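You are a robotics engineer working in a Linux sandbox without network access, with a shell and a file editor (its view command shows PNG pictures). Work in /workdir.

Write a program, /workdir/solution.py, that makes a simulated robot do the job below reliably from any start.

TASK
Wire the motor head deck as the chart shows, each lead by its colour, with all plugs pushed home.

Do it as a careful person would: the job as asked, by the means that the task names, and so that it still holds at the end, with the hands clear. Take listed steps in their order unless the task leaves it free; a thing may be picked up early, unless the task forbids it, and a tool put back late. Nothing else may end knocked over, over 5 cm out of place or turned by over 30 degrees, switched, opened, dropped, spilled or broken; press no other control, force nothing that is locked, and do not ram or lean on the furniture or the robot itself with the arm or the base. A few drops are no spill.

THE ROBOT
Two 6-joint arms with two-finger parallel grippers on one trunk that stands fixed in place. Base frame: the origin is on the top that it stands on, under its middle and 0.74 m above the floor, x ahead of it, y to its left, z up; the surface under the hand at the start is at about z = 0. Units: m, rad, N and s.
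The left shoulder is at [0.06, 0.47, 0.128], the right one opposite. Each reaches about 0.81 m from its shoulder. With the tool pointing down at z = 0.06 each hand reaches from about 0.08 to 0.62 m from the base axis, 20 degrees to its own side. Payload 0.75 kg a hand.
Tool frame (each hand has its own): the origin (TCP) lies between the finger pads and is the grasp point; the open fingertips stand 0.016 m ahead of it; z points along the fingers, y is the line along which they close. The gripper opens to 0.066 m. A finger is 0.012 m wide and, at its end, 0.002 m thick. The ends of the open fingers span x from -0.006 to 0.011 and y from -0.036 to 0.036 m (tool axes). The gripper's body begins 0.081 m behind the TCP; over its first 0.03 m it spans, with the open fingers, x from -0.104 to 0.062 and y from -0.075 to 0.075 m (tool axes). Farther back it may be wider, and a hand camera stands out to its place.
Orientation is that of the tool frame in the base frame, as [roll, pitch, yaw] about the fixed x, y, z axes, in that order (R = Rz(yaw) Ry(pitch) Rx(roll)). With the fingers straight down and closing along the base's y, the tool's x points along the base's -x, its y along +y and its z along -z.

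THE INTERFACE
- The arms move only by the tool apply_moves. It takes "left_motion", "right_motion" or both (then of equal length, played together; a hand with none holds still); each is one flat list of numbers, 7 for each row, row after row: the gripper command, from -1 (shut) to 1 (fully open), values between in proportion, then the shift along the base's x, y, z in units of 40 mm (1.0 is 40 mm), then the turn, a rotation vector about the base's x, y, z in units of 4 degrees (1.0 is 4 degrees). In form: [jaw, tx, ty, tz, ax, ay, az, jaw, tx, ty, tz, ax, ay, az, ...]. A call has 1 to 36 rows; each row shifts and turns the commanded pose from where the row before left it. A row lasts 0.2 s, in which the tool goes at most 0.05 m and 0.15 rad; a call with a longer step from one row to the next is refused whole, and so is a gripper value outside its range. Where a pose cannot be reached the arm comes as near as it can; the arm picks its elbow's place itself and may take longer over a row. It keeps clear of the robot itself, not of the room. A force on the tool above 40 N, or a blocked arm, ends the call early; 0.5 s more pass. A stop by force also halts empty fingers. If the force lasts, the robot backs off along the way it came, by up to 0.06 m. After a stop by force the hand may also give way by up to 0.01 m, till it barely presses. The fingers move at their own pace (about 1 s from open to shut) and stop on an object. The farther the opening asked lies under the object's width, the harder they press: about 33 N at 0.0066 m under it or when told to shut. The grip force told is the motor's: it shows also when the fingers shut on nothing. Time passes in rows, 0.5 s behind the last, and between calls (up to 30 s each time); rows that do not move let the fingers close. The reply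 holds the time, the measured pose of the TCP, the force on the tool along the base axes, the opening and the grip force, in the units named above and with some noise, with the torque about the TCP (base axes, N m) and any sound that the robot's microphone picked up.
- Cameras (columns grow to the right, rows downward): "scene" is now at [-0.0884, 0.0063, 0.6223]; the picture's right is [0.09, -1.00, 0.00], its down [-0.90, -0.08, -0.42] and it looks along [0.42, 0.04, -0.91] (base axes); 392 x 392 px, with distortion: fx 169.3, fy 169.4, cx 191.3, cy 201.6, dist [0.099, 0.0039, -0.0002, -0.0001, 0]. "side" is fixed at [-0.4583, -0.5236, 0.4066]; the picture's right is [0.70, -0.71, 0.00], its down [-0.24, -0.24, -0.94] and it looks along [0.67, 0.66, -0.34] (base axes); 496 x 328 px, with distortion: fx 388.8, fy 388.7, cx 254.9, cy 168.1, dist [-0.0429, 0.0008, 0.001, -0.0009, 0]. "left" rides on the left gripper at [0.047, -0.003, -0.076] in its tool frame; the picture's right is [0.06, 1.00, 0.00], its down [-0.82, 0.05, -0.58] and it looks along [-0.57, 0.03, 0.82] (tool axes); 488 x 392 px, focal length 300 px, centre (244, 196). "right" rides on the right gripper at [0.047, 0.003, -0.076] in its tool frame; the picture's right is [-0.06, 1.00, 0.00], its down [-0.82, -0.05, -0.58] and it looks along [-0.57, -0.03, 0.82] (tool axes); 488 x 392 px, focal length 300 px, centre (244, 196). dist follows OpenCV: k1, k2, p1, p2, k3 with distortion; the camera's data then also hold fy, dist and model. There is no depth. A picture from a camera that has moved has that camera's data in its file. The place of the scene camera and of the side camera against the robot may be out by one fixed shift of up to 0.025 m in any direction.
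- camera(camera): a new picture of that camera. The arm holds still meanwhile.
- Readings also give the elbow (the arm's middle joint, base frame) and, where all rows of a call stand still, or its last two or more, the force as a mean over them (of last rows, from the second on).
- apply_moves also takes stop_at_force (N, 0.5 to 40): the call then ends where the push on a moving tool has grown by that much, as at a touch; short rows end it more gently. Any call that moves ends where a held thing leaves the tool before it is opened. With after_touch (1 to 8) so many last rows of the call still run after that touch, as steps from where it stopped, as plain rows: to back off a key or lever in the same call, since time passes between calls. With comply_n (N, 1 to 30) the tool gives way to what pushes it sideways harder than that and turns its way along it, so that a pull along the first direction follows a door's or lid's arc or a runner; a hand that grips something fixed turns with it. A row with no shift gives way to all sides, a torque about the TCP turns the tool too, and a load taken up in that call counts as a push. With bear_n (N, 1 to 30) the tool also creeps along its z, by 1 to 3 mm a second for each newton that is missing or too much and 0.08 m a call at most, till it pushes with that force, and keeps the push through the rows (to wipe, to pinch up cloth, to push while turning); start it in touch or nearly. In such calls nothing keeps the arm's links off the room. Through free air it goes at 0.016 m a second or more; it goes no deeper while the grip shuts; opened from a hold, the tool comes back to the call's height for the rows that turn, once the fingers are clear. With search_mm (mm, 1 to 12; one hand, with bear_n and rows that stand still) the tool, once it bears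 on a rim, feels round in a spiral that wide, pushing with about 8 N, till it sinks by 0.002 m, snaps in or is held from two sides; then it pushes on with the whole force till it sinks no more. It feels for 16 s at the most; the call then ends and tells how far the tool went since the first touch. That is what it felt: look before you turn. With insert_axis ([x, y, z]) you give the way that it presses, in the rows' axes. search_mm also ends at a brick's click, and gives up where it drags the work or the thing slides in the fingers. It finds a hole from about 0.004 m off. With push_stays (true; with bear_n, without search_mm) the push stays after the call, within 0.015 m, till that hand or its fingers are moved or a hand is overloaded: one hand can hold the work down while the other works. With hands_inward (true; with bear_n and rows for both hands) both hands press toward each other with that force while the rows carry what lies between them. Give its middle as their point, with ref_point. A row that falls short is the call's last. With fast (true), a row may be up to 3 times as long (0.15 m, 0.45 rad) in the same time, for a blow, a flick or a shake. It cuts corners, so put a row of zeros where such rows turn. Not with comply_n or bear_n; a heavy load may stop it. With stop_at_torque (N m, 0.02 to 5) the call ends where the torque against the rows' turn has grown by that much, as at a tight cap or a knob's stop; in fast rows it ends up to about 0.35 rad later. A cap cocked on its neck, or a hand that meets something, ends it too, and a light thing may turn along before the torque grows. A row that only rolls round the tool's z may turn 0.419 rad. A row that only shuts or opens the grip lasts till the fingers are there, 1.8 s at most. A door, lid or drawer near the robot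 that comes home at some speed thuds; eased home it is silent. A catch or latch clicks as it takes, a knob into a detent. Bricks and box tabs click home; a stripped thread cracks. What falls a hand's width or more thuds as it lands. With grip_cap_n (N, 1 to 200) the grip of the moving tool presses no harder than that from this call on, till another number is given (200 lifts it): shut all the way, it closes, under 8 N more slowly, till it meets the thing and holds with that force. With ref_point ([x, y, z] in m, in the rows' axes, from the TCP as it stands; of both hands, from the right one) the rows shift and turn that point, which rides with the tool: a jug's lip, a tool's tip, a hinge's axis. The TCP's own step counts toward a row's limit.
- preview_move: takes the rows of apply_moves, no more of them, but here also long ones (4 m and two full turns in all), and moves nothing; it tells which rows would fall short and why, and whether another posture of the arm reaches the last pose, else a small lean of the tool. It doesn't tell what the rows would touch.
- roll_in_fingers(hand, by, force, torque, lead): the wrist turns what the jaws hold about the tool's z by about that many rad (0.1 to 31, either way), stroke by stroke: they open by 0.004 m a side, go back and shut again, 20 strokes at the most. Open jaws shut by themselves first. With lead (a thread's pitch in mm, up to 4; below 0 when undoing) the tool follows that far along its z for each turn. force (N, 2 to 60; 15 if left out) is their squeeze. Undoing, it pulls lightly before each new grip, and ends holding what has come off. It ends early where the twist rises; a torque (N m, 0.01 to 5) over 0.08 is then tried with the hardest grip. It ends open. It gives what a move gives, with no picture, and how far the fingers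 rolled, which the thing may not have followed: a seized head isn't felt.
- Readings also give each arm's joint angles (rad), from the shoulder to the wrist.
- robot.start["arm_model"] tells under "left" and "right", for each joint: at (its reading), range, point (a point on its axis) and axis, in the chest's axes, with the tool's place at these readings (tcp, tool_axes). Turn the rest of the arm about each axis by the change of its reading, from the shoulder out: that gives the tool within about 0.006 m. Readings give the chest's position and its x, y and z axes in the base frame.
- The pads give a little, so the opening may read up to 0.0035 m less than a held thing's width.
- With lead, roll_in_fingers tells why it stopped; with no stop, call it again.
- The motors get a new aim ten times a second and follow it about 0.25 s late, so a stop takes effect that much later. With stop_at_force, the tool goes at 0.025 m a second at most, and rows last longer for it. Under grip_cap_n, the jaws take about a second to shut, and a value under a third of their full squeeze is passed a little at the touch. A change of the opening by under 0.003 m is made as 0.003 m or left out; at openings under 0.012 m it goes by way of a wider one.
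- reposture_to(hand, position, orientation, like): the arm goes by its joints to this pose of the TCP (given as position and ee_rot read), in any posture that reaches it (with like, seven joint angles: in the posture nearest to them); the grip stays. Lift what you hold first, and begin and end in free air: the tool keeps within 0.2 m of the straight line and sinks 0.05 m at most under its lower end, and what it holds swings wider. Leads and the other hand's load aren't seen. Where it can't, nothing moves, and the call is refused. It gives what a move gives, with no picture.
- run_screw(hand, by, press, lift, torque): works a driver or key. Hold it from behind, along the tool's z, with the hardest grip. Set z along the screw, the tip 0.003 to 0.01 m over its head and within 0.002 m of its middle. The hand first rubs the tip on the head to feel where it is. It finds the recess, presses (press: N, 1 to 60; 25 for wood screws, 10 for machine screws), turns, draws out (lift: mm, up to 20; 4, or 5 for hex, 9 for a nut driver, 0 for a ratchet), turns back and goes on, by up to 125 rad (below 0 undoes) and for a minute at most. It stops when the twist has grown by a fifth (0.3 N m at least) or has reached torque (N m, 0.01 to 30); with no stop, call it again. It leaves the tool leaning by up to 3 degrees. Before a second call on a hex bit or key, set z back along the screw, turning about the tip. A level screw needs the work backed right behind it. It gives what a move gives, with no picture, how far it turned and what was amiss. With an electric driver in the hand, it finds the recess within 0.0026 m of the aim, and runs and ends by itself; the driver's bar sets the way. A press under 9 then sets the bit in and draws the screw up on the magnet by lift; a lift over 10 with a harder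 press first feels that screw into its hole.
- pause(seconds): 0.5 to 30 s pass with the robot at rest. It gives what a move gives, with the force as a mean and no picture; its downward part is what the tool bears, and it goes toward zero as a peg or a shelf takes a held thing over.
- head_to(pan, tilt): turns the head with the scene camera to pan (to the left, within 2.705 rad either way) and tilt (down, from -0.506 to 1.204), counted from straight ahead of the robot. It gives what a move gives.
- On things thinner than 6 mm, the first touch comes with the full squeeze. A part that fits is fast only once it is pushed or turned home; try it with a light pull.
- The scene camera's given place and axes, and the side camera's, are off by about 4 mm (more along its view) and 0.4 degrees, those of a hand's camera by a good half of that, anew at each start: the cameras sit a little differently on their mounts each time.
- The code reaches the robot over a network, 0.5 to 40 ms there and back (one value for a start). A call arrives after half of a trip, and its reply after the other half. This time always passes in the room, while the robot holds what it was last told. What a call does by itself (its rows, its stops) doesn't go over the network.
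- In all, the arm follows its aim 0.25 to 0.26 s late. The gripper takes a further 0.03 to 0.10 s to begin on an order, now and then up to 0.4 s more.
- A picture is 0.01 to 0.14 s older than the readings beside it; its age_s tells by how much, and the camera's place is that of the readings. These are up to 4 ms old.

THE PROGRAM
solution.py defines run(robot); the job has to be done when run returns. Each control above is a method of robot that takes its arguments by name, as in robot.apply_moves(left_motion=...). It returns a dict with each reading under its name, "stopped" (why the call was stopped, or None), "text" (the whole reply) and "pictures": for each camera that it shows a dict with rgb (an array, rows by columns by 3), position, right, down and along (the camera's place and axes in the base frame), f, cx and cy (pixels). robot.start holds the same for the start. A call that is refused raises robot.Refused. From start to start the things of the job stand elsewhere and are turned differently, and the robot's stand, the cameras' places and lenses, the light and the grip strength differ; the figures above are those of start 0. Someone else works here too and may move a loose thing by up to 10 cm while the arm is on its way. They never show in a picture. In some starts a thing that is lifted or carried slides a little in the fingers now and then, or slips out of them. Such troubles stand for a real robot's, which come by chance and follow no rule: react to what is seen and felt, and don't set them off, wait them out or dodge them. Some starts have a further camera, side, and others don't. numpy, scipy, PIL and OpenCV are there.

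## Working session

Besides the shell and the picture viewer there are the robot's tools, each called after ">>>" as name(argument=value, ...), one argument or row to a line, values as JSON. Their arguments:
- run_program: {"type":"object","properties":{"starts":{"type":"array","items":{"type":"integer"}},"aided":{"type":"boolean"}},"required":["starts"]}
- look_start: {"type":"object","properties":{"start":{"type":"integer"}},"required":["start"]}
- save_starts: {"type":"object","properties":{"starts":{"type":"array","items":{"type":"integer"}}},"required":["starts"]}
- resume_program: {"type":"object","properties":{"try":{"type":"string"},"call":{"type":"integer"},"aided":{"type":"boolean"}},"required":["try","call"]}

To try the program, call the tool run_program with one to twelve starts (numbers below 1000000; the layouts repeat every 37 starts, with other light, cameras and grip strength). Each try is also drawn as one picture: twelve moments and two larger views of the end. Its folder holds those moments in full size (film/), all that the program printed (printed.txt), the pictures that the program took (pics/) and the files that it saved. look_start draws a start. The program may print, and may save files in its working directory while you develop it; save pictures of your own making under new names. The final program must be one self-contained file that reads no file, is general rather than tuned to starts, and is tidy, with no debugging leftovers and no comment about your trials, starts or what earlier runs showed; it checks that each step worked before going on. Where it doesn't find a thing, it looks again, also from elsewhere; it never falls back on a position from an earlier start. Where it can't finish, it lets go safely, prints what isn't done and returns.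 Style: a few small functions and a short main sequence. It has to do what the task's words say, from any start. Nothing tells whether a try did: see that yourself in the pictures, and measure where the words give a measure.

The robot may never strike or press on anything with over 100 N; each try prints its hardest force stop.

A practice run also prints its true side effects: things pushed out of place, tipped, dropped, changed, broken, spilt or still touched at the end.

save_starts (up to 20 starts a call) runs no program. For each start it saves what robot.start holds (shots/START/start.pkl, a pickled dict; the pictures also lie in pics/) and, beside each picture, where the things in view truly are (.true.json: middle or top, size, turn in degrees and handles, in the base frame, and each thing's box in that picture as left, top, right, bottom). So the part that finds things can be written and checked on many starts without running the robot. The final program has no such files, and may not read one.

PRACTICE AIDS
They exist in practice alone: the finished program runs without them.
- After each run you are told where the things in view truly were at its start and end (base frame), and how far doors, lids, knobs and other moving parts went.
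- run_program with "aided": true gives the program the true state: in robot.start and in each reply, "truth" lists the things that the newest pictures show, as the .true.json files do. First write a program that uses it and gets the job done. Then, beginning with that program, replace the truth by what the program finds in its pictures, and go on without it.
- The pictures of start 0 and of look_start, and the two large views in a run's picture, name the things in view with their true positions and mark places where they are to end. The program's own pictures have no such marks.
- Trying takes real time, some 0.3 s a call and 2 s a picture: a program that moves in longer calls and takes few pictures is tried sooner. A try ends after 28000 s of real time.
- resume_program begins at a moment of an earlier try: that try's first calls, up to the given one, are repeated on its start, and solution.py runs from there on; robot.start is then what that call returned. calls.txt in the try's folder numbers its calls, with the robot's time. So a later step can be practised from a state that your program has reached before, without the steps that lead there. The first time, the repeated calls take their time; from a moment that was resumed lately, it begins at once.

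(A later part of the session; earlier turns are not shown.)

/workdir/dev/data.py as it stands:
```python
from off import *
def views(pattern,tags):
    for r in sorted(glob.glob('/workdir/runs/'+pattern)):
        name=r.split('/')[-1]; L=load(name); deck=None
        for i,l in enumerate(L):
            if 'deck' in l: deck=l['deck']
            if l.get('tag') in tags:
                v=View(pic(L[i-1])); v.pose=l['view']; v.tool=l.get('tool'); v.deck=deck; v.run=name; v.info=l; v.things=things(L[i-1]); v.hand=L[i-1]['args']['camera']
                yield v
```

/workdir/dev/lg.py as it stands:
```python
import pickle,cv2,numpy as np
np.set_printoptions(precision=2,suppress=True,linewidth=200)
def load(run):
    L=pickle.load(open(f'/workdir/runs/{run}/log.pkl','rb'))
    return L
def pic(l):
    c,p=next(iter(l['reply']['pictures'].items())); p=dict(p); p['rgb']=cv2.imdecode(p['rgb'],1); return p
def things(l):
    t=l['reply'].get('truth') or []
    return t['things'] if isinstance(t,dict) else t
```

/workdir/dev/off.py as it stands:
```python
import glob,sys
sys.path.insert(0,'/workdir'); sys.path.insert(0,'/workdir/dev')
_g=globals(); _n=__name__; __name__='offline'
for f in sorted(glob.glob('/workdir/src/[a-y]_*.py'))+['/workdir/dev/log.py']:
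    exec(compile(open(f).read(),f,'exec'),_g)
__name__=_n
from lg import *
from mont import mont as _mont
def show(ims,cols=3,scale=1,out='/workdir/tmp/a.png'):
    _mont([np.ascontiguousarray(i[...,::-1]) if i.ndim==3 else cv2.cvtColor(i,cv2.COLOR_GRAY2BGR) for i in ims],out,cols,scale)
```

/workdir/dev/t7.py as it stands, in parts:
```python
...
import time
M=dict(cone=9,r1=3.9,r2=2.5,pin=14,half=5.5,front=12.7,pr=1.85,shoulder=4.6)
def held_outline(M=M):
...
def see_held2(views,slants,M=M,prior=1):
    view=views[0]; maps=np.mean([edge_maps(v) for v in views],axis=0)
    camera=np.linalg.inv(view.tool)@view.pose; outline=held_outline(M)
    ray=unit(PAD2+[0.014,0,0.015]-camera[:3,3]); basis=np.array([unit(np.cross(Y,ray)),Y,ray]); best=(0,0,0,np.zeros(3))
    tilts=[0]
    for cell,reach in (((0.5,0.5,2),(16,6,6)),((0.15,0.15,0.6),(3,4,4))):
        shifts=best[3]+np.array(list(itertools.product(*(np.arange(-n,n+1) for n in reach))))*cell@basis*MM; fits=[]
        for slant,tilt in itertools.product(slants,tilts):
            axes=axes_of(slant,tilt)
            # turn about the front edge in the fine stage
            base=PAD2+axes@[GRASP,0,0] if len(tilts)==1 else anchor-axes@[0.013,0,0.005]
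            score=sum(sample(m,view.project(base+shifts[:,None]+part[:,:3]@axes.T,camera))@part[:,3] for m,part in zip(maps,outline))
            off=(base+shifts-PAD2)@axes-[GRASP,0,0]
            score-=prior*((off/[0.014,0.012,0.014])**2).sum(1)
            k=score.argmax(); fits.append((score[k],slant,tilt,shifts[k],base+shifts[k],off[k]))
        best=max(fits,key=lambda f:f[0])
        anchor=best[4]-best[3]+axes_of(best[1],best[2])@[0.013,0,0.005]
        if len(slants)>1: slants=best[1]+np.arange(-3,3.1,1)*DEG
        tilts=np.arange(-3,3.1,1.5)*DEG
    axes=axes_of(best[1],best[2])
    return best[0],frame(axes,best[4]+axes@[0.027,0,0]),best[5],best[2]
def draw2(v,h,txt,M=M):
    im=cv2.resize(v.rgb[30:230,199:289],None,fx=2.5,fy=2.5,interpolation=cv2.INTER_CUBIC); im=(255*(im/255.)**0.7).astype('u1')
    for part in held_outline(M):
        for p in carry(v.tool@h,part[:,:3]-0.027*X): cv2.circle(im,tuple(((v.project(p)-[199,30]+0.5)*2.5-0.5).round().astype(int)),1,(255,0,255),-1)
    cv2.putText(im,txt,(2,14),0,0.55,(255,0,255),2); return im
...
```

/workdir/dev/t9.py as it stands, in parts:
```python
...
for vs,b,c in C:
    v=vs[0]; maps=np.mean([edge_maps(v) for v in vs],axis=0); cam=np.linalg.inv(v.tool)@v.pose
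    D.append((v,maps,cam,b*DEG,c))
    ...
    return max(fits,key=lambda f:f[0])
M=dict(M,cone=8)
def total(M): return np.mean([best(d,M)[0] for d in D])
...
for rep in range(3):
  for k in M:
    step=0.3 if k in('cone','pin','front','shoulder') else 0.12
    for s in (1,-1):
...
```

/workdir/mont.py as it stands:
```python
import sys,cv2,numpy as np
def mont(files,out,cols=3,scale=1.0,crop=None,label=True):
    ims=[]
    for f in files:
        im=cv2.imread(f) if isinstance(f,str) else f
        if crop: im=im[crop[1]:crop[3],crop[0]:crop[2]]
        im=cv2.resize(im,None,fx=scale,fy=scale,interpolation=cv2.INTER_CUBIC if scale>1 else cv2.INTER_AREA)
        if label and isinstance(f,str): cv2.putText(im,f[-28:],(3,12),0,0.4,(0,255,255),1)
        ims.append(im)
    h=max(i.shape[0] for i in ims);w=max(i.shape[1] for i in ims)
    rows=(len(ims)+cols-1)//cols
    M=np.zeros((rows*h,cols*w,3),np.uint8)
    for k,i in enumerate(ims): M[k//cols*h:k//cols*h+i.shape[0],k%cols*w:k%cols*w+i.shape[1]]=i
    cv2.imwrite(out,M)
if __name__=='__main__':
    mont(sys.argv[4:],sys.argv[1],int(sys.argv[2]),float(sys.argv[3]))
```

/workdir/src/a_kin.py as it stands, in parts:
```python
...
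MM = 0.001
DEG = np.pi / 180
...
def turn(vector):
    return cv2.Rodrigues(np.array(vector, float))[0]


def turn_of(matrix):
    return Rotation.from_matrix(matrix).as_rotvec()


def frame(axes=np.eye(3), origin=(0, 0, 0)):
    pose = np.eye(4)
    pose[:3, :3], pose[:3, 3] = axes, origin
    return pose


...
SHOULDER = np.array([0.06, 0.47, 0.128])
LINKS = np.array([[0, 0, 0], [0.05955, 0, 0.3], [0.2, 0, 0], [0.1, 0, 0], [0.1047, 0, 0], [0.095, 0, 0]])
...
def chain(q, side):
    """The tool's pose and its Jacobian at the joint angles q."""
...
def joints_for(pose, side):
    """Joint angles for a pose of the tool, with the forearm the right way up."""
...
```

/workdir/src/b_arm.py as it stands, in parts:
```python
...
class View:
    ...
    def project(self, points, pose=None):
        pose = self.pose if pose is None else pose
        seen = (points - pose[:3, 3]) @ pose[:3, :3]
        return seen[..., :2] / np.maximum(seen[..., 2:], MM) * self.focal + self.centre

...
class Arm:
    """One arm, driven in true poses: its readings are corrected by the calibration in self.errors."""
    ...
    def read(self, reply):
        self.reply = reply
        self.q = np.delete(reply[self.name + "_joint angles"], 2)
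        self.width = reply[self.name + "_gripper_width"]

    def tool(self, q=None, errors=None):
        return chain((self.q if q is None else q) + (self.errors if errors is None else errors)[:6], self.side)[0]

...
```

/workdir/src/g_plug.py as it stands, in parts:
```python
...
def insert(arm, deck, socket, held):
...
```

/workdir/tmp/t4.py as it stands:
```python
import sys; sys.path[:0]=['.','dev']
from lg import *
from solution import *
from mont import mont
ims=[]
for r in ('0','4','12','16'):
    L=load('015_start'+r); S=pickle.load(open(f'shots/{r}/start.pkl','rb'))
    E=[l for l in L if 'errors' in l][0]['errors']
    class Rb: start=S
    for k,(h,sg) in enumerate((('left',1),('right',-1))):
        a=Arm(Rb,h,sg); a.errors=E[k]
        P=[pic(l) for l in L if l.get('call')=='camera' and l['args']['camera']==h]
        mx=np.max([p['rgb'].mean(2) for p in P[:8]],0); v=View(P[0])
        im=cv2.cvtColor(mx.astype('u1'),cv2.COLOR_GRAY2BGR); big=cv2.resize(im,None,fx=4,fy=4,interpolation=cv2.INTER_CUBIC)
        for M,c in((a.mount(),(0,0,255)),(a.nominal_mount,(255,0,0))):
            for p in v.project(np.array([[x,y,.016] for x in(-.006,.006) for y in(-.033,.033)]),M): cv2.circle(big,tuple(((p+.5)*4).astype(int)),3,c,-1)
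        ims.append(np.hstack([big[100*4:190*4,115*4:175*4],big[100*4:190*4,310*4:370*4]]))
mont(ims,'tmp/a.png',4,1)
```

View /workdir/tmp/a.png

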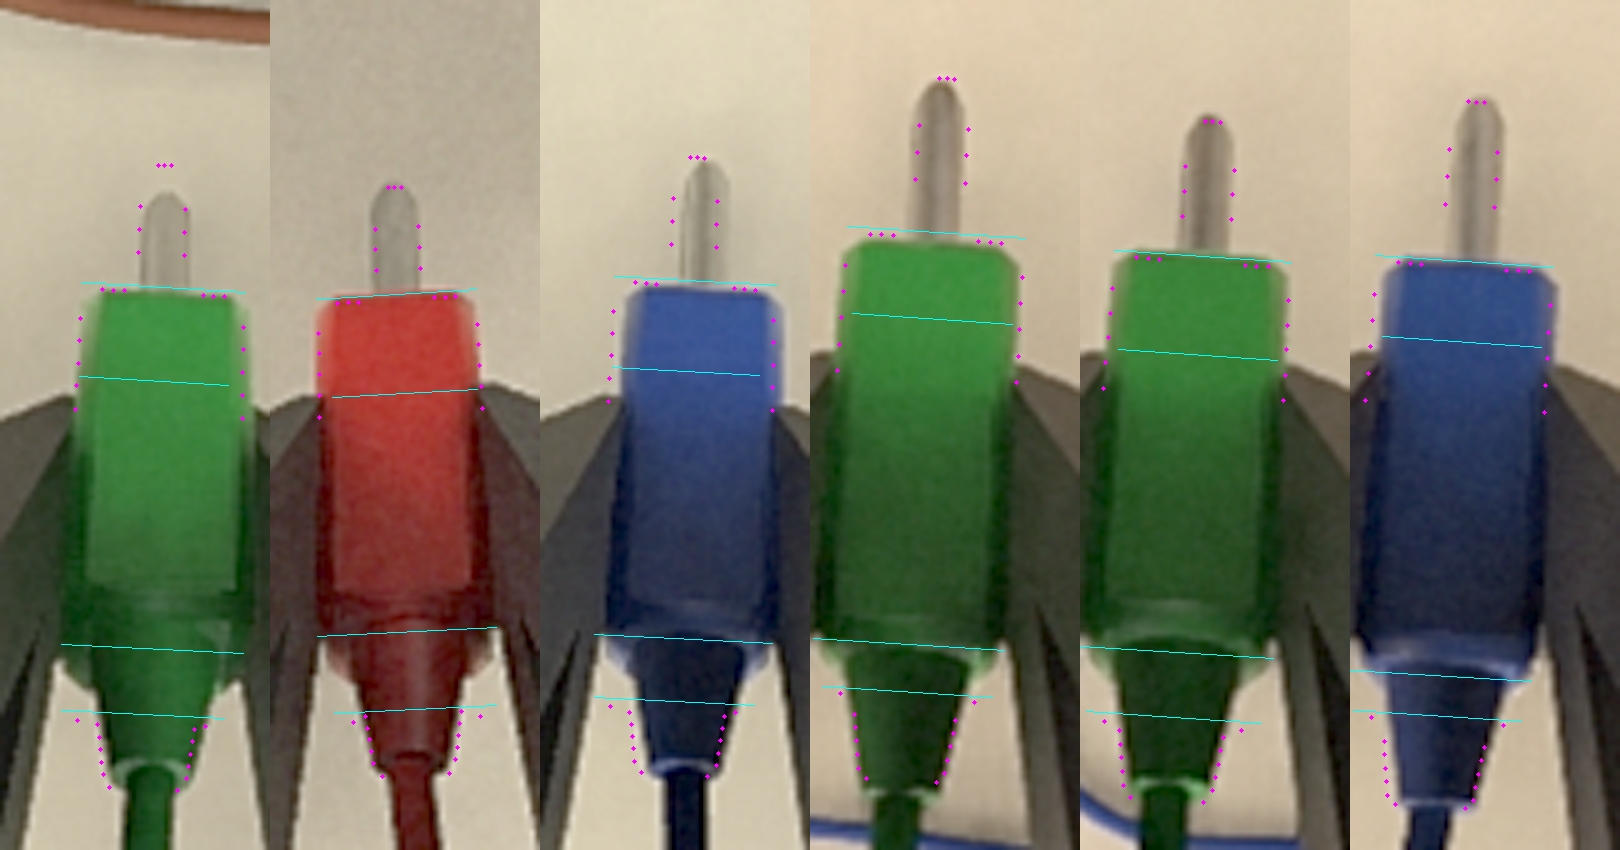

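```bash
cd /workdir/dev; cat > t11.py <<'E'
from data import *
np.set_printoptions(precision=2)
for v in list(views('018_start2',['pivoted','over','found','hover']))[:14]:
    c=np.linalg.inv(v.tool)@v.pose; print(v.hand,v.info['tag'],c[:3,3]/MM,turn_of(c[:3,:3])/DEG)
L=load('018_start2')
l=[l for l in L if l.get('call')=='camera'][5]; print({k:v for k,v in l['reply'].items() if k not in('truth','pictures')}); print({k:v for k,v in l['reply']['pictures']['left'].items() if k!='rgb'})
i=[i for i,l in enumerate(L) if l.get('tag')=='found'][0]
print(L[i-2]['reply']['text'])
E
python3 t11.py
```

```text
left hover [ 48.55  -4.74 -74.46] [-28.23 -26.55  83.53]
left pivoted [ 48.91  -4.84 -74.4 ] [-28.19 -26.62  83.57]
left pivoted [ 48.92  -4.43 -73.78] [-28.33 -26.6   83.56]
left over [ 48.99  -3.68 -73.74] [-28.24 -26.5   83.66]
left found [ 48.83  -4.01 -73.61] [-28.18 -26.54  83.61]
left hover [ 48.1   -3.8  -73.84] [-28.2  -26.61  83.49]
left pivoted [ 49.12  -4.84 -74.14] [-28.2  -26.62  83.52]
left pivoted [ 49.23  -4.52 -74.35] [-28.22 -26.61  83.59]
left over [ 48.41  -3.51 -73.95] [-28.29 -26.58  83.58]
left found [ 48.5   -4.04 -74.16] [-28.33 -26.67  83.58]
left hover [ 47.95  -4.22 -74.35] [-28.26 -26.66  83.54]
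left pivoted [ 48.94  -4.66 -74.39] [-28.21 -26.57  83.56]
left pivoted [ 48.86  -4.99 -74.21] [-28.29 -26.56  83.52]
left over [ 48.84  -4.37 -74.04] [-28.24 -26.6   83.55]
{'stopped': None, 'text': 'taken', 'taken': ''}
{'position': array([0.27, 0.08, 0.28]), 'right': array([ 0.71,  0.69, -0.14]), 'down': array([ 0.67, -0.6 ,  0.44]), 'along': array([ 0.21, -0.4 , -0.89]), 'f': 300.4, 'cx': 244.0, 'cy': 196.0, 'age_s': 0.038}
t: 119.3
left_position: [0.3667, 0.0908, 0.0913]
left_ee_rot: [-3.126, 0.499, 2.243]
left_ft_force: [-0.5, 1.1, 0.3]
left_mean force: [0.16, 0.49, 7.29]
left_torque: [-0.06, -0.02, 0.0]
left_gripper_width: 0.0099
left_grip_force: 32.6
left_joint angles: [0.88, 0.23, 0.0, 1.824, 0.045, 0.588, -0.054]
left_elbow: [0.1411, 0.3719, 0.406]
right_position: [0.2461, -0.3801, 0.1959]
right_ee_rot: [3.093, -0.409, -3.019]
right_ft_force: [0.5, 0.0, 0.6]
right_mean force: [0.41, 0.39, -0.05]
right_torque: [0.01, 0.03, -0.02]
right_gripper_width: 0.0661
right_grip_force: 0.1
right_joint angles: [0.326, -0.243, 0.0, 1.997, 0.133, 1.778, 0.215]
right_elbow: [0.046, -0.4749, 0.4341]
left joints allow a turn about the tool's z of: [2.967, -3.142]
the left tool went since the first touch: [-0.0027, 0.0019, -0.0088]
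chest position: [0.0002, 0.0, 0.128]
chest axes: [[1.0, 0.0, 0.0], [0.0, 1.0, 0.0], [0.0, 0.0, 1.0]]
head pan, tilt: [0.002, 1.1]
stopped in row 1 (left hand): it sank and bears again, or is held from two sides; the commanded pose is now the measured one
```

```bash
cd /workdir/dev; python3 - <<'E'
import re
s=open('t7.py').read()
a=s.index("M=dict(cone=9"); b=s.index("WAYS=")
s=s[:a]+'''M=dict(end=-19.5,rear=-11,r1=3.8,r2=2.5,tip=26.8,half=5.4,front=12.7,pr=1.65,sy=4.6,sz=-4.0)
def held_outline(M=M):
    def line(start,end,count,weight): return np.c_[np.linspace(start,end,count)*MM,np.full(count,weight/count)]
    def side(s): return np.r_[line((11,s*M['half'],4.3),(5,s*M['half'],4.3),5,1),line((20,s*M['pr'],0),(24,s*M['pr'],0),3,0.4),
                              line((-15,s*(M['r1']*0.55+M['r2']*0.45),0),(M['end']+0.5,s*(M['r1']*0.05+M['r2']*0.95),0),5,0.7)]
    up=np.r_[line((M['front'],-4,5.2),(M['front'],-2.6,5.2),3,0.75),line((M['front'],4,5.2),(M['front'],2.6,5.2),3,0.75),line((M['tip'],-0.5,1.2),(M['tip'],0.5,1.2),3,0.8)]
    down=np.r_[line((M['rear'],-M['sy'],M['sz']),(M['rear'],M['sy'],M['sz']),2,0.8),line((M['end'],-2.1,-1.3),(M['end'],2.1,-1.3),2,0.6)]
    return side(-1),side(1),up,down
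'''+s[b:]
s=s.replace("camera=np.linalg.inv(view.tool)@view.pose;","camera=view.mount;")
s=s.replace("v.project(p)-","v.project(p,v.tool@v.mount)-")
s=s.replace("def draw2","""_cases=cases
def cases(pattern):
    C=list(_cases(pattern)); mounts={}
    for vs,*_ in C:
        for v in vs: mounts.setdefault((v.run,v.hand),[]).append(np.linalg.inv(v.tool)@v.pose)
    for vs,*_ in C:
        for v in vs:
            m=np.mean(mounts[v.run,v.hand],axis=0); v.mount=m
    return C
def draw2""")
open('t7.py','w').write(s)
s=open('t9.py').read()
s=s.replace("cam=np.linalg.inv(v.tool)@v.pose","cam=v.mount").replace("M=dict(M,cone=8)","").replace("('cone','pin','front','shoulder')","('end','rear','tip','sz','sy')").replace("for k in M:","for k in [k for k in M if k!='front']:")
open('t9.py','w').write(s)
E
python3 t9.py
```

```text
5.121124406980763
5.145300261533292 {'end': -19.5, 'rear': -11.3, 'r1': 3.8, 'r2': 2.38, 'tip': 26.8, 'half': 5.4, 'front': 12.7, 'pr': 1.65, 'sy': 4.6, 'sz': -3.7}
5.194104741327804 {'end': -19.8, 'rear': -11.3, 'r1': 3.92, 'r2': 2.38, 'tip': 26.8, 'half': 5.28, 'front': 12.7, 'pr': 1.65, 'sy': 4.9, 'sz': -3.4}
5.194104741327804 {'end': -19.8, 'rear': -11.3, 'r1': 3.92, 'r2': 2.38, 'tip': 26.8, 'half': 5.28, 'front': 12.7, 'pr': 1.65, 'sy': 4.9, 'sz': -3.4}
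4.6 tilt -1 db -1 [ 0.2 -1.2  0.1]
5.3 tilt 0 db -1 [-0.2 -1.8 -0.1]
5.4 tilt 0 db 0 [ 0.5 -1.5  0.1]
5.9 tilt 1 db 0 [-1.4 -0.2 -0.4]
6.0 tilt 0 db 1 [0.2 0.2 0.1]
5.0 tilt 0 db 0 [-0.5  0.2 -0.2]
5.1 tilt 0 db 0 [0.5 0.5 0.1]
6.0 tilt 0 db 0 [-0.5  1.2 -0.1]
6.2 tilt -1 db 0 [ 0.5 -0.8  0.1]
6.2 tilt 0 db 0 [ 0. -2.  0.]
4.6 tilt 0 db -1 [-0.2 -1.2 -0.1]
5.5 tilt -1 db -1 [ 1.2 -0.5  0.3]
5.2 tilt -1 db -1 [1.  0.2 0.2]
5.2 tilt -1 db -1 [ 0.5 -0.5  0.1]
4.4 tilt -1 db 0 [ 1.2 -1.   0.3]
4.7 tilt 0 db 1 [-0.5  0.2 -0.1]
3.9 tilt 1 db -1 [ 0.  -0.2  0. ]
4.2 tilt 1 db 1 [0.2 0.5 0.1]
4.6 tilt 0 db 0 [ 1.4 -0.8  0.4]
5.6 tilt -2 db 1 [ 1.7 -0.5  0.4]
5.5 tilt -1 db -1 [ 0.7 -0.2  0.2]
```

```bash
cd /workdir/dev; sed -i "s/^M=dict(end.*/M=dict(end=-19.8,rear=-11.3,r1=3.9,r2=2.4,tip=26.8,half=5.3,front=12.7,pr=1.65,sy=4.8,sz=-3.5)/" t7.py; python3 t7.py '018*'
```

```text
green 4.8 b 25 true 24 tip [12.6  0.3 42.3] err [-0.3 -0.8  2.2] off [ 1.9  0.6 -1.7] tilt -1.5 0.29s
green 5.5 b 24 true 23 tip [16.  -0.6 35.4] err [-0.8 -1.6  2. ] off [-3.   0.6  4.8] tilt 0.0 0.29s
brown 5.4 b 34 true 34 tip [16.8 -0.5 41. ] err [ 0.3 -1.4  0.5] off [ 2.5  0.5 -3.2] tilt 0.0 0.29s
brown 5.7 b 29 true 30 tip [17.5 -0.5 34.1] err [-1.4  0.  -0.7] off [-3.1  0.5  4.1] tilt 0.0 0.27s
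black 6.0 b 30 true 30 tip [15.2  1.  38.7] err [ 0.1  0.2 -0.3] off [-0.2 -1.  -0.8] tilt 0.0 0.27s
red   4.8 b 25 true 25 tip [ 7.9  0.9 44.3] err [-0.3  0.3 -1.1] off [ 1.7 -0.9 -6.8] tilt 0.0 0.27s
red   5.2 b 39 true 40 tip [17.   1.  31.4] err [ 0.7  0.5 -0.7] off [-5.3 -1.  -0.1] tilt 0.0 0.27s
red   6.1 b 28 true 28 tip [14.2  1.  38.7] err [-0.2  1.2 -0.5] off [-0.6 -1.  -0.6] tilt 0.0 0.27s
blue  6.3 b 35 true 35 tip [17.9 -0.4 38.5] err [ 0.5 -1.1 -0.1] off [ 1.   0.4 -1.4] tilt 0.0 0.25s
blue  6.2 b 33 true 33 tip [17.2 -0.4 39.2] err [-0.1 -2.  -0. ] off [ 1.2  0.4 -1.2] tilt 0.0 0.25s
blue  4.7 b 24 true 24 tip [ 9.9 -0.6 40.8] err [-0.5 -1.3  0.4] off [-0.5  0.6 -2.9] tilt 0.0 0.26s
green 5.6 b 32 true 32 tip [16.6  1.2 38. ] err [ 1.  -0.3  1.1] off [-0.  -0.4 -0.5] tilt -1.5 0.26s
green 5.1 b 40 true 41 tip [21.2  1.2 33. ] err [0.7 0.4 0.9] off [-1.3 -0.5  1.5] tilt -1.5 0.27s
green 5.5 b 35 true 35 tip [18.8  1.2 34.5] err [ 0.1 -0.2  1.8] off [-1.7 -0.5  1.5] tilt -1.5 0.27s
brown 4.8 b 35 true 34 tip [17.7  1.2 38.2] err [ 0.8 -0.7  1.9] off [ 0.7 -0.4 -1.4] tilt -1.5 0.28s
black 4.8 b 31 true 31 tip [14.9 -0.4 37.7] err [-0.5  0.2 -0.6] off [-1.2  0.4 -1.1] tilt 0.0 0.29s
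red   4.5 b 49 true 51 tip [23.2 -0.8 31. ] err [ 0.3 -0.4 -1.6] off [-1.3  0.2 -0.7] tilt 1.5 0.28s
red   3.3 b 51 true 25 tip [26.6 -0.3 24.8] err [ 7.5  1.  -4.8] off [-2.6  0.3  5.1] tilt 0.0 0.27s
blue  4.5 b 29 true 29 tip [12.8  0.5 40.3] err [ 1.5 -0.8  0.5] off [ 0.1 -0.5 -3.1] tilt 0.0 0.27s
blue  5.7 b 42 true 42 tip [20.3  1.  33.4] err [ 1.6 -0.7  0.5] off [-1.6 -0.4 -0.5] tilt -1.5 0.26s
blue  5.4 b 33 true 34 tip [15.9  1.2 36. ] err [0.3 0.  0.8] off [-2.1 -0.5 -0.5] tilt -1.5 0.27s
```

View /workdir/tmp/a.png

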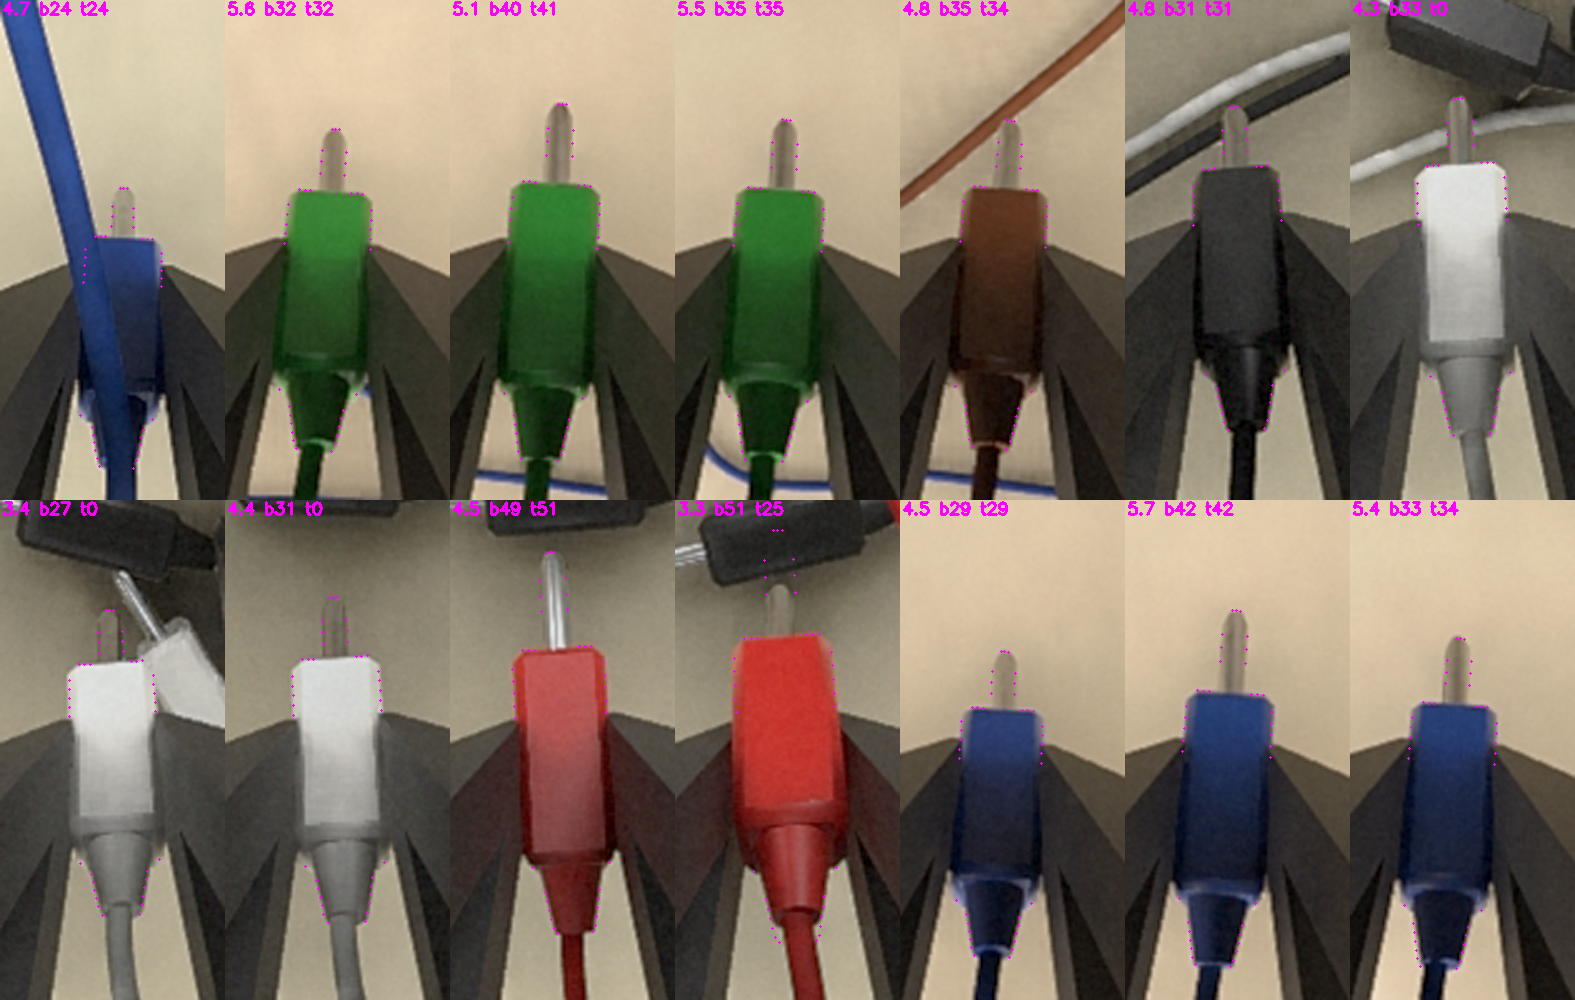

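```bash
cd /workdir/dev; cat > t12.py <<'E'
from off import *
np.set_printoptions(precision=1,linewidth=220)
def series(run,name):
    side=1 if name=='left' else -1
    L=[l for l in load(run) if l.get('call')=='apply_moves']
    import pickle
    cmd=None; out=[]
    for l in L:
        r=l['reply']; meas=frame(Rotation.from_euler('xyz',r[name+'_ee_rot']).as_matrix(),r[name+'_position'])
        rows=l['args'].get(name+'_motion')
        if rows is None: continue
        if cmd is not None:
            for row in np.reshape(rows,(-1,7)): cmd=frame(turn(row[4:]*4*DEG)@cmd[:3,:3],cmd[:3,3]+row[1:4]*0.04)
        if r['stopped'] or 'out of reach' in r['text'] or 'bear_n' in l['args']:
            cmd=meas if r['stopped'] else None; continue
        if cmd is None: continue
        q=joints_for(meas,side); aim=joints_for(cmd,side); J=chain(q,side)[1]
        w=np.r_[r[name+'_ft_force'],r[name+'_torque']]
        out.append((r['t'],q,aim-q,J.T@w,w,len(rows)//7))
    return out
if __name__=='__main__':
  for t,q,d,tau,w,n in series('018_start44','left')[:60]:
    print('%6.1f %2d'%(t,n),'q',q[1:3],'d',d*1e3,'d+tau/K',(d+tau/Arm.STIFFNESS)*1e3,'F',w[:3])
E
python3 t12.py
```

```text
 113.0  2 q [0.2 1.9] d [ 8.2 35.4 16.8  9.   3.  -3.6] d+tau/K [  5.    3.5  -5.    7.4 -10.3  -0.4] F [ 0.3  1.2 13.3]
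 113.9  2 q [0.2 1.9] d [ 1.2 33.3 25.3 -5.1 14.4  2.4] d+tau/K [-3.7 -2.  -6.6 -7.8 -9.8  4.1] F [ 4.1 -2.7 13.9]
 114.8  2 q [0.2 1.9] d [-0.2 43.2 32.8  4.3 22.4 -6.4] d+tau/K [ 0.7 -5.1 -7.4  4.2 -6.7 -1.4] F [ 2.3 -3.3 19.4]
 115.5  1 q [0.2 1.9] d [  4.9   8.3  -0.6 -18.1  -5.5  14.6] d+tau/K [  6.9   1.5   0.7 -14.8  -1.5  23.1] F [-3.1  3.1  3.5]
 116.8  1 q [0.2 1.9] d [  3.2   8.3  -0.2 -12.2  -6.3   6.1] d+tau/K [  5.3   6.2  -1.8 -10.9  -7.    9.2] F [-0.5 -0.5  1. ]
 118.2  4 q [0.  1.9] d [  6.1 -17.   -5.  -12.7  -1.3  10.4] d+tau/K [  2.1 -10.3   0.2 -14.2   1.5  13.1] F [ 1.1  0.6 -3. ]
 121.1 12 q [-0.1  1.9] d [-20.    8.4  28.2  -3.4 -12.9 -24.7] d+tau/K [-19.5   7.3  27.9  -2.7 -12.  -20.3] F [-0.5 -0.3  0.6]
 122.2  2 q [-0.2  2. ] d [ -8.6  -3.9  32.    2.5 -16.2 -14.1] d+tau/K [ -9.1  -5.1  29.2   0.9 -16.4 -19.3] F [1.2 0.2 1.7]
 124.0  6 q [0.3 1.4] d [-3.2 -3.5 12.7 10.5 -8.2 -9.8] d+tau/K [ -1.8  -2.9  17.1   9.6  -2.6 -14.8] F [-3.1  1.5 -1. ]
 125.7  5 q [0.1 1.6] d [ -3.5 -24.5  39.7  17.  -17.1 -11.1] d+tau/K [ -5.8 -23.9  35.9  15.4 -22.6 -13.5] F [ 2.8 -1.7  0.4]
 128.6 11 q [0.4 1.4] d [ 10.    7.5  18.5 -10.6 -12.2   4.8] d+tau/K [  9.3   4.6  15.6 -11.1 -14.    8.8] F [ 0.8 -0.6  1.2]
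 129.8  3 q [0.5 1.5] d [  9.5  10.9  11.7 -11.9 -13.3   0.8] d+tau/K [  8.6   8.5  10.9 -11.8 -12.2   8.5] F [-0.1  0.3  1.2]
 130.6  1 q [0.5 1.5] d [  0.9   4.4   0.7 -10.2 -14.3   3.1] d+tau/K [ 2.4  3.7  4.2 -7.6 -8.1  5.7] F [-2.5  1.7  1. ]
 131.3  1 q [0.5 1.5] d [ -3.2 -14.1  13.4  -6.8  -7.7   4. ] d+tau/K [ -3.6 -15.1   7.3  -6.8 -16.4   8.9] F [ 3.  -2.9 -0.5]
 132.3  2 q [0.5 1.5] d [ -5.2  11.6   9.9  -5.9 -11.4   9. ] d+tau/K [ -6.5   4.3   4.8  -8.5 -12.    7. ] F [ 1.1 -0.4  3.2]
 133.6  3 q [0.5 1.5] d [-4.7 12.5  7.7 -9.4 -5.8 10.7] d+tau/K [-0.8 -4.9 -2.1 -6.3 -4.4  9. ] F [-0.4 -1.4  7.9]
 134.5  2 q [0.5 1.5] d [ -3.2 -16.   -3.8  -8.   -7.8  -2. ] d+tau/K [ -3.1 -11.5  -1.2  -7.6  -8.4   0.4] F [-0.2  0.1 -2.1]
 140.4 27 q [0.4 1.6] d [  0.8  -9.9  43.    4.4 -57.9   1.5] d+tau/K [  0.7 -12.   41.4   2.7 -57.7  -0.2] F [ 0.4 -0.3  1.1]
 141.3  2 q [0.4 1.7] d [ -3.5 -11.   46.8   6.9 -63.8   3.1] d+tau/K [ -2.2 -12.5  45.8   6.9 -63.3  -3.3] F [-0.1 -0.4  0.9]
 142.6  1 q [0.4 1.7] d [ -3.6 -12.   41.9   7.6 -54.6   0.9] d+tau/K [ -0.2 -13.5  39.3  11.3 -56.8   1. ] F [-0.2 -1.9  0.5]
 145.1 10 q [0.3 1.8] d [ -5.4 -29.1  38.7  21.3 -76.3 -20. ] d+tau/K [ -8.1 -26.4  40.5  17.6 -75.2 -19.1] F [ 0.8  0.6 -1.1]
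 145.8  1 q [0.3 1.8] d [-13.3 -23.6  40.1  12.8 -59.7 -22.3] d+tau/K [-15.  -24.4  33.7  11.7 -67.7 -15.4] F [ 3.  -2.9 -0.4]
 146.7  2 q [0.1 2. ] d [-18.8 -23.6  42.   12.7 -53.9 -26.3] d+tau/K [-18.1 -24.2  36.6  13.8 -61.5 -22. ] F [ 1.9 -2.8 -0.4]
 147.8  2 q [0.1 2. ] d [-20.8 -26.   42.   14.3 -58.3 -32.1] d+tau/K [-19.5 -25.2  37.7  16.4 -64.9 -30.3] F [ 2.1 -2.8 -0.9]
 149.6  5 q [0.3 1.7] d [ -4.6  -9.8  35.8  12.  -54.8 -20.7] d+tau/K [ -6.1  -9.7  38.1  12.1 -51.4 -16.2] F [-0.8  1.4  0.2]
 150.5  2 q [0.4 1.7] d [ -4.5 -10.4  46.5  12.6 -60.7  -8.7] d+tau/K [ -4.  -12.1  44.3  12.6 -62.6 -13.9] F [ 0.6 -0.7  0.6]
 151.2  1 q [0.4 1.7] d [ -4.6  -9.9  42.9  12.9 -54.6  -1.7] d+tau/K [ -4.9 -13.1  39.4  11.1 -57.2  -6.3] F [ 1.  -0.7  1.2]
 151.9  1 q [0.4 1.7] d [ -5.4 -11.   29.   15.  -59.1 -13. ] d+tau/K [ -6.  -12.8  31.5  13.1 -54.1 -19.2] F [-1.6  2.2  1.3]
 152.6  1 q [0.4 1.7] d [ -5.5 -11.3  30.3  15.  -60.  -13. ] d+tau/K [ -4.3 -11.4  32.8  16.6 -56.1 -15.3] F [-1.6  1.1  0.5]
 153.9  4 q [0.4 1.7] d [ -6.  -33.2  39.5  30.2 -66.2 -26.2] d+tau/K [-11.7 -29.8  40.5  23.9 -66.7 -25.5] F [ 2.1  0.7 -1.5]
 155.1  1 q [0.4 1.7] d [-18.9 -27.6  40.6  21.5 -55.5 -29.6] d+tau/K [-18.7 -28.3  34.4  21.9 -63.4 -27.8] F [ 2.8 -3.1 -0.4]
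 156.1  2 q [0.2 1.8] d [-19.2 -31.8  44.8  21.1 -50.8 -30.4] d+tau/K [-16.3 -32.3  39.3  24.4 -58.6 -27.2] F [ 1.8 -3.3 -0.4]
 157.0  2 q [0.2 1.8] d [-15.4  -2.6  18.7  20.  -49.6 -28.9] d+tau/K [-15.8  -2.2  22.7  20.2 -44.4 -27.9] F [-2.1  1.7  0.1]
 163.5 29 q [0.2 1.9] d [ 14.5   7.4  19.9  -5.9 -25.7   1.5] d+tau/K [ 14.4   5.3  18.5  -5.2 -26.1   1.8] F [0.  0.1 0.9]
 164.2  1 q [0.2 1.9] d [ 11.6  11.2  12.  -17.4 -20.6   8.6] d+tau/K [ 12.3   8.5  10.2 -16.2 -21.   10.3] F [-0.2 -0.1  1.2]
 164.9  1 q [0.2 1.9] d [ -1.6   8.   -4.2  -8.2 -16.6   3.3] d+tau/K [  1.5   8.2  -0.6  -8.7 -12.2   1.4] F [-2.   1.7  0.1]
 165.6  1 q [0.2 1.9] d [ -2.7  -9.9  -2.6  -5.  -15.6   4.7] d+tau/K [  0.4  -4.    2.9  -5.8 -11.2   7.2] F [-1.2  0.2 -2.2]
 166.3  1 q [0.2 1.9] d [ -2.7 -13.7  -1.9  -5.8 -15.6   0.3] d+tau/K [ -2.2  -7.9   3.6  -8.  -12.5  -1. ] F [-0.7  0.9 -2.4]
 183.1  2 q [0.2 2. ] d [ -7.2  33.8  23.1  -0.3   3.2 -12. ] d+tau/K [-1.5 -1.4 -0.7 11.  -1.8 -2.6] F [-1.8 -0.4 14.8]
 184.0  2 q [0.2 2. ] d [ -6.   46.   14.3 -16.2  10.3   2.8] d+tau/K [-9.7  2.3 -8.6 -7.8  4.2 10.1] F [-1.8  5.5 19. ]
 184.9  2 q [0.2 2. ] d [-5.8 56.8 25.9 -9.4  9.7 -9.5] d+tau/K [ 0.7  6.5 -8.8  6.3  0.1 -1.7] F [-2.1 -0.5 20.6]
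 185.8  2 q [0.2 2. ] d [ -3.9  66.3  35.  -29.3  11.3   6.1] d+tau/K [  3.4   5.5 -11.5  -8.5  -2.6  14.5] F [-0.6 -3.4 24.5]
 186.7  2 q [0.2 2. ] d [ -5.1  78.1  44.6 -23.1  15.2  -2.8] d+tau/K [-3.3  3.  -7.  -1.4 -2.3 11.1] F [-1.1  0.4 30.9]
 187.6  2 q [0.2 2. ] d [-1.7  3.7  0.   8.7 -9.  -9.1] d+tau/K [ 1.4 -3.  -1.4 10.6 -5.7 -4.9] F [-1.8  1.5  3.3]
 189.0  1 q [0.2 2. ] d [ -1.1   3.2   0.2   4.6 -15.2  -0.1] d+tau/K [  0.7   2.8   0.8   4.7 -14.2  -1.8] F [-0.8  0.3  0.1]
 190.3  4 q [0. 2.] d [ -4.5 -20.1  -6.3 -10.1   5.   19.9] d+tau/K [ -4.2 -17.2  -3.7 -11.3   6.2  18.1] F [-0.2  0.1 -1.4]
 195.5 23 q [0.1 1.6] d [-19.   -6.2  20.2  16.3 -17.1  -3.6] d+tau/K [-16.   -4.2  25.   17.  -13.2 -12. ] F [-2.3  1.5 -1.9]
 197.0  4 q [0.3 1.8] d [-15.6  13.4  23.9  25.4 -21.9 -25.4] d+tau/K [-15.3  11.7  22.2  26.8 -21.8 -22.1] F [ 0.3 -0.6  1.1]
 198.2  3 q [0.4 1.8] d [ -8.4  10.8  21.1  23.6 -16.2 -30.4] d+tau/K [-10.9  10.1  20.5  20.3 -15.9 -26.5] F [0.9 0.6 0.5]
 198.9  1 q [0.4 1.8] d [-18.2  -3.1   1.9  23.5 -11.8 -25.2] d+tau/K [-16.2   1.1   5.9  23.2 -11.1 -23.1] F [-1.5  0.4 -2.1]
 199.8  2 q [0.4 1.8] d [-12.2  11.7  17.3  21.1 -13.  -27.4] d+tau/K [-13.8  10.8  16.7  21.  -12.6 -21.6] F [0.5 0.2 0.6]
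 201.1  3 q [0.4 1.8] d [-11.7  11.4  14.5  19.  -11.3 -27.2] d+tau/K [-18.    3.5   7.7  16.9 -12.7 -22.2] F [3.1 0.2 3.9]
 202.0  2 q [0.4 1.8] d [-12.5 -10.9  -1.2  16.7  -6.8 -13.2] d+tau/K [-10.6  -7.7   0.8  16.   -7.8 -18.6] F [-0.7 -0.2 -1.9]
 206.4 19 q [0.3 1.7] d [  5.5 -14.   47.5  -3.  -60.3  13.9] d+tau/K [  3.7 -14.9  46.   -5.8 -61.2   6.7] F [ 1.2 -0.1  0.5]
 207.3  2 q [0.4 1.7] d [  8.3 -13.7  48.9  -4.5 -64.5  24.1] d+tau/K [  4.9 -15.2  47.3  -8.8 -65.4  20.3] F [1.5 0.4 0.6]
 208.0  1 q [0.4 1.7] d [  7.5 -13.9  47.2  -4.9 -61.6  18.8] d+tau/K [  6.  -16.3  44.9  -7.9 -62.1  14. ] F [ 1.1 -0.2  1.2]
 208.7  1 q [0.4 1.7] d [  7.  -15.6  29.6  -3.3 -58.2  15.7] d+tau/K [  7.8 -14.9  34.3  -2.  -52.3  11.8] F [-2.1  2.2  0.3]
 209.4  1 q [0.4 1.7] d [  5.6 -16.1  30.3  -1.  -58.6   9.6] d+tau/K [  3.9 -14.9  33.6  -2.5 -54.6   6.9] F [-0.6  1.8 -0.1]
 211.3  7 q [0.3 1.8] d [ -1.8 -40.9  46.   14.3 -74.8  -2.2] d+tau/K [ -5.2 -38.8  44.9   9.7 -77.3  -1.3] F [ 2.1 -0.6 -1.2]
 212.6  1 q [0.3 1.8] d [ -8.9 -34.5  47.1   4.  -64.7  -4.8] d+tau/K [ -7.7 -33.3  42.9   5.6 -71.2  -0.9] F [ 1.8 -3.1 -1.3]
```

```bash
cd /workdir/dev; cat > t13.py <<'E'
from off import *
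np.set_printoptions(precision=2,linewidth=220)
def series(run,name):
    side=1 if name=='left' else -1
    L=[l for l in load(run) if l.get('call')=='apply_moves']
    cmd=None; out=[]; seg=0; q0=None
    for l in L:
        r=l['reply']; meas=frame(Rotation.from_euler('xyz',r[name+'_ee_rot']).as_matrix(),r[name+'_position'])
        rows=l['args'].get(name+'_motion')
        if rows is None: continue
        q=joints_for(meas,side); dq=0*q if q0 is None else q-q0; q0=q
        if cmd is None or r['stopped'] or 'out of reach' in r['text'] or 'bear_n' in l['args']:
            cmd=meas; seg+=1; continue
        last=cmd
        for row in np.reshape(rows,(-1,7)): last=cmd; cmd=frame(turn(row[4:]*4*DEG)@cmd[:3,:3],cmd[:3,3]+row[1:4]*0.04)
        aim=joints_for(cmd,side); J=chain(q,side)[1]; step=aim-joints_for(last,side)
        w=np.r_[r[name+'_ft_force'],r[name+'_torque']]
        if np.linalg.norm(w[:3])<5 and len(rows)>=14: out.append(dict(seg=(run,name,seg),q=q,d=aim-q,tau=J.T@w,J=J,R=meas[:3,:3],side=side,dirn=np.clip(step/0.01,-1,1)*(abs(dq)>0.01),t=r['t']))
    return out
def gbasis(q,side):
    axes, place, screws, frames = np.eye(3), SHOULDER * [1, side, 1], [], []
    for axis, angle, link in zip((-side * Z, Y, Y, -side * X, Y, -side * X), q - [0, 0, np.pi / 2, 0, 0, 0], LINKS):
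        screws.append(axes @ axis); axes = axes @ turn(axis * angle); frames.append(axes)
    B=[]
    for k,cs in ((1,(X,Z)),(2,(X,Z)),(4,(X,)),(5,(Z,))):
        for c in cs: B.append([ (np.cross(screws[j],frames[k]@c)@Z if j<=k else 0) for j in range(6)])
    return np.array(B).T
S=[s for run in ('018_start2','018_start44') for n in ('left','right') for s in series(run,n)]
segs=sorted(set(s['seg'] for s in S)); print(len(S),len(segs))
for usetau in (0,1):
  A=[];b=[]
  for s in S:
    G=gbasis(s['q'],s['side']); row=np.zeros((6,36+6+6*len(segs)))
    for j in range(6): row[j,6*j:6*j+6]=G[j]; row[j,36+j]=s['dirn'][j]
    k=42+6*segs.index(s['seg']); Ji=np.linalg.inv(s['J']); row[:,k:k+3]=-Ji[:,:3]; row[:,k+3:k+6]=-Ji[:,3:]@s['R']
    A.append(row); b.append(s['d']+usetau*s['tau']/Arm.STIFFNESS)
  A=np.concatenate(A); b=np.concatenate(b)
  x=np.linalg.solve(A.T@A+1e-3*np.eye(A.shape[1]),A.T@b); res=(b-A@x).reshape(-1,6)
  print('rms mrad',res.std(0)*1e3,'raw',b.reshape(-1,6).std(0)*1e3); print(x[:36].reshape(6,6)*1e3,x[36:42]*1e3)
  print('cart',np.std([s['J']@r for s,r in zip(S,res)],axis=0)*1e3)
print(x[42:].reshape(-1,6)[:12]*1e3)
E
python3 t13.py
```

```text
415 31
rms mrad [3.73 4.53 4.52 3.22 4.18 4.02] raw [11.84 17.51 24.81 13.63 26.43 20.05]
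[[ 0.    0.    0.    0.    0.    0.  ]
 [11.36 17.62  1.77 -0.14  1.99  0.28]
 [ 0.    0.   11.02 -3.56  1.27 -1.37]
 [ 0.    0.    0.    0.    5.93  0.55]
 [ 0.    0.    0.    0.    5.84  0.5 ]
 [ 0.    0.    0.    0.    0.    7.34]] [ 4.63 11.64  9.32  4.7   3.7   6.88]
cart [1.49 1.5  2.08 5.8  4.46 4.41]
rms mrad [3.5  3.97 4.21 3.6  4.98 4.16] raw [11.66 16.37 23.8  13.72 27.3  19.44]
[[ 0.    0.    0.    0.    0.    0.  ]
 [-1.97 14.24 14.11 10.8   2.22  0.57]
 [ 0.    0.   10.86 -4.12  2.04 -0.97]
 [ 0.    0.    0.    0.    9.82  2.33]
 [ 0.    0.    0.    0.    6.89 -0.68]
 [ 0.    0.    0.    0.    0.   -0.22]] [ 4.34 10.11  6.05  4.26  3.53  3.74]
cart [1.37 1.32 1.63 5.7  4.51 4.81]
[[ -0.3    1.85   2.52   1.01 -13.29   5.84]
 [  2.24  -2.98  11.96   2.7  -27.65   0.77]
 [  1.89  -1.9   10.65   0.04 -30.52  -0.02]
 [  2.5   -2.56   9.59  -1.48 -25.54   4.33]
 [ -0.29  -1.74   8.16   1.   -28.07   2.27]
 [  1.72  -1.62   9.31  -8.88 -14.71  10.16]
 [ -1.62   5.02  -2.25   8.1   17.99  15.65]
 [  1.7   -1.96  18.25  -4.44 -34.58   4.38]
 [ -1.28  -2.73   2.66   1.63 -12.47  -2.86]
 [  1.86   3.03  10.72   0.3  -27.77   0.16]
 [  0.16   2.95  10.42 -11.84 -24.66   3.29]
 [  0.08   2.97  14.45  -2.5  -30.63   1.29]]
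```

```bash
cd /workdir/dev; cat > t14.py <<'E'
exec(open('t13.py').read().split("for usetau")[0])
A=[];b=[]
for s in S:
    row=np.zeros((6,3+6+6*len(segs))); J=s['J']; R=s['R']
    for k,w in enumerate((np.r_[Z,0,0,0],np.r_[0,0,0,np.cross(R@Z,Z)],np.r_[0,0,0,np.cross(R@X,Z)])): row[:,k]=J.T@w/Arm.STIFFNESS
    for j in range(6): row[j,3+j]=s['dirn'][j]
    k=9+6*segs.index(s['seg']); Ji=np.linalg.inv(J); row[:,k:k+3]=-Ji[:,:3]; row[:,k+3:k+6]=-Ji[:,3:]@R
    A.append(row); b.append(s['d'])
A=np.concatenate(A); b=np.concatenate(b)
x=np.linalg.solve(A.T@A+1e-6*np.eye(A.shape[1]),A.T@b); res=(b-A@x).reshape(-1,6)
print('rms mrad',res.std(0)*1e3); print(x[0],x[1]/x[0],x[2]/x[0],x[3:9]*1e3)
print('cart',np.std([s['J']@r for s,r in zip(S,res)],axis=0)*1e3)
print(x[9:].reshape(-1,6)[:12]*1e3)
s=S[30]; J=s['J']; print(J@(J.T@(x[0]*np.r_[Z,np.cross(s['R']@[x[2]/x[0],0,x[1]/x[0]],Z)])/Arm.STIFFNESS)*1e3)
E
python3 t14.py; grep -n "robot's body\|out of reach" -h ../runs/018_start2/notes.txt | cut -c1-250 | head -5; python3 - <<'E'
import sys; sys.path.insert(0,'/workdir/dev')
from off import *
for run in ('018_start2','018_start44'):
  for l in load(run):
    if l.get('call')=='apply_moves' and 'body' in l['reply']['text']:
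        r=l['reply']; n='left' if 'left_motion' in l['args'] else 'right'; print(run,r['t'],r[n+'_position'],r[n+'_ee_rot'],r[n+'_joint angles'],[x for x in r['text'].split('\n') if 'body' in x])
E
```

```text
415 31
rms mrad [3.7  4.78 4.57 3.26 4.2  4.04]
7.523161491483189 -0.14402914407659398 0.004729753859578224 [ 4.52 11.06  9.35  4.52  3.62  6.81]
cart [1.48 1.52 2.13 5.94 4.58 4.41]
[[ -0.03   1.68   1.91  -0.26 -12.82   4.24]
 [  2.82  -3.39  10.84   2.29 -26.37  -0.89]
 [  2.31  -2.53   9.74   0.26 -29.27   0.9 ]
 [  3.05  -3.05   8.64  -1.62 -23.89   2.93]
 [  0.21  -2.01   7.49   0.9  -27.34   1.63]
 [  2.22  -1.91   8.66  -9.26 -13.21   9.13]
 [ -1.06   4.73  -3.28   7.43  18.7   14.46]
 [  1.57  -2.47  17.92  -3.43 -35.3    5.31]
 [ -1.05  -2.38   1.97   2.12 -11.59  -2.3 ]
 [  2.29   3.38   9.9    0.77 -26.7    1.41]
 [  0.75   3.22   9.75 -11.59 -23.21   3.58]
 [  0.5    3.53  13.8   -3.37 -29.17   3.43]]
[  2.2   -3.95  11.4  -23.97 -13.27   0.1 ]
131: 479.1 #354    !  [('right hand out of reach, approached as far as the arm can', "row 3 (row 3: the arm would meet the robot's body; short by 0.007 m and 0.017 rad)")]
018_start2 479.1 [0.1706, -0.3183, 0.0215] [3.136, -0.501, 2.469] [0.457, -0.124, 0.0, 2.602, 0.56, 0.967, 0.737] ["right hand out of reach, approached as far as the arm can: row 3 (row 3: the arm would meet the robot's body; short by 0.007 m and 0.017 rad)"]
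```

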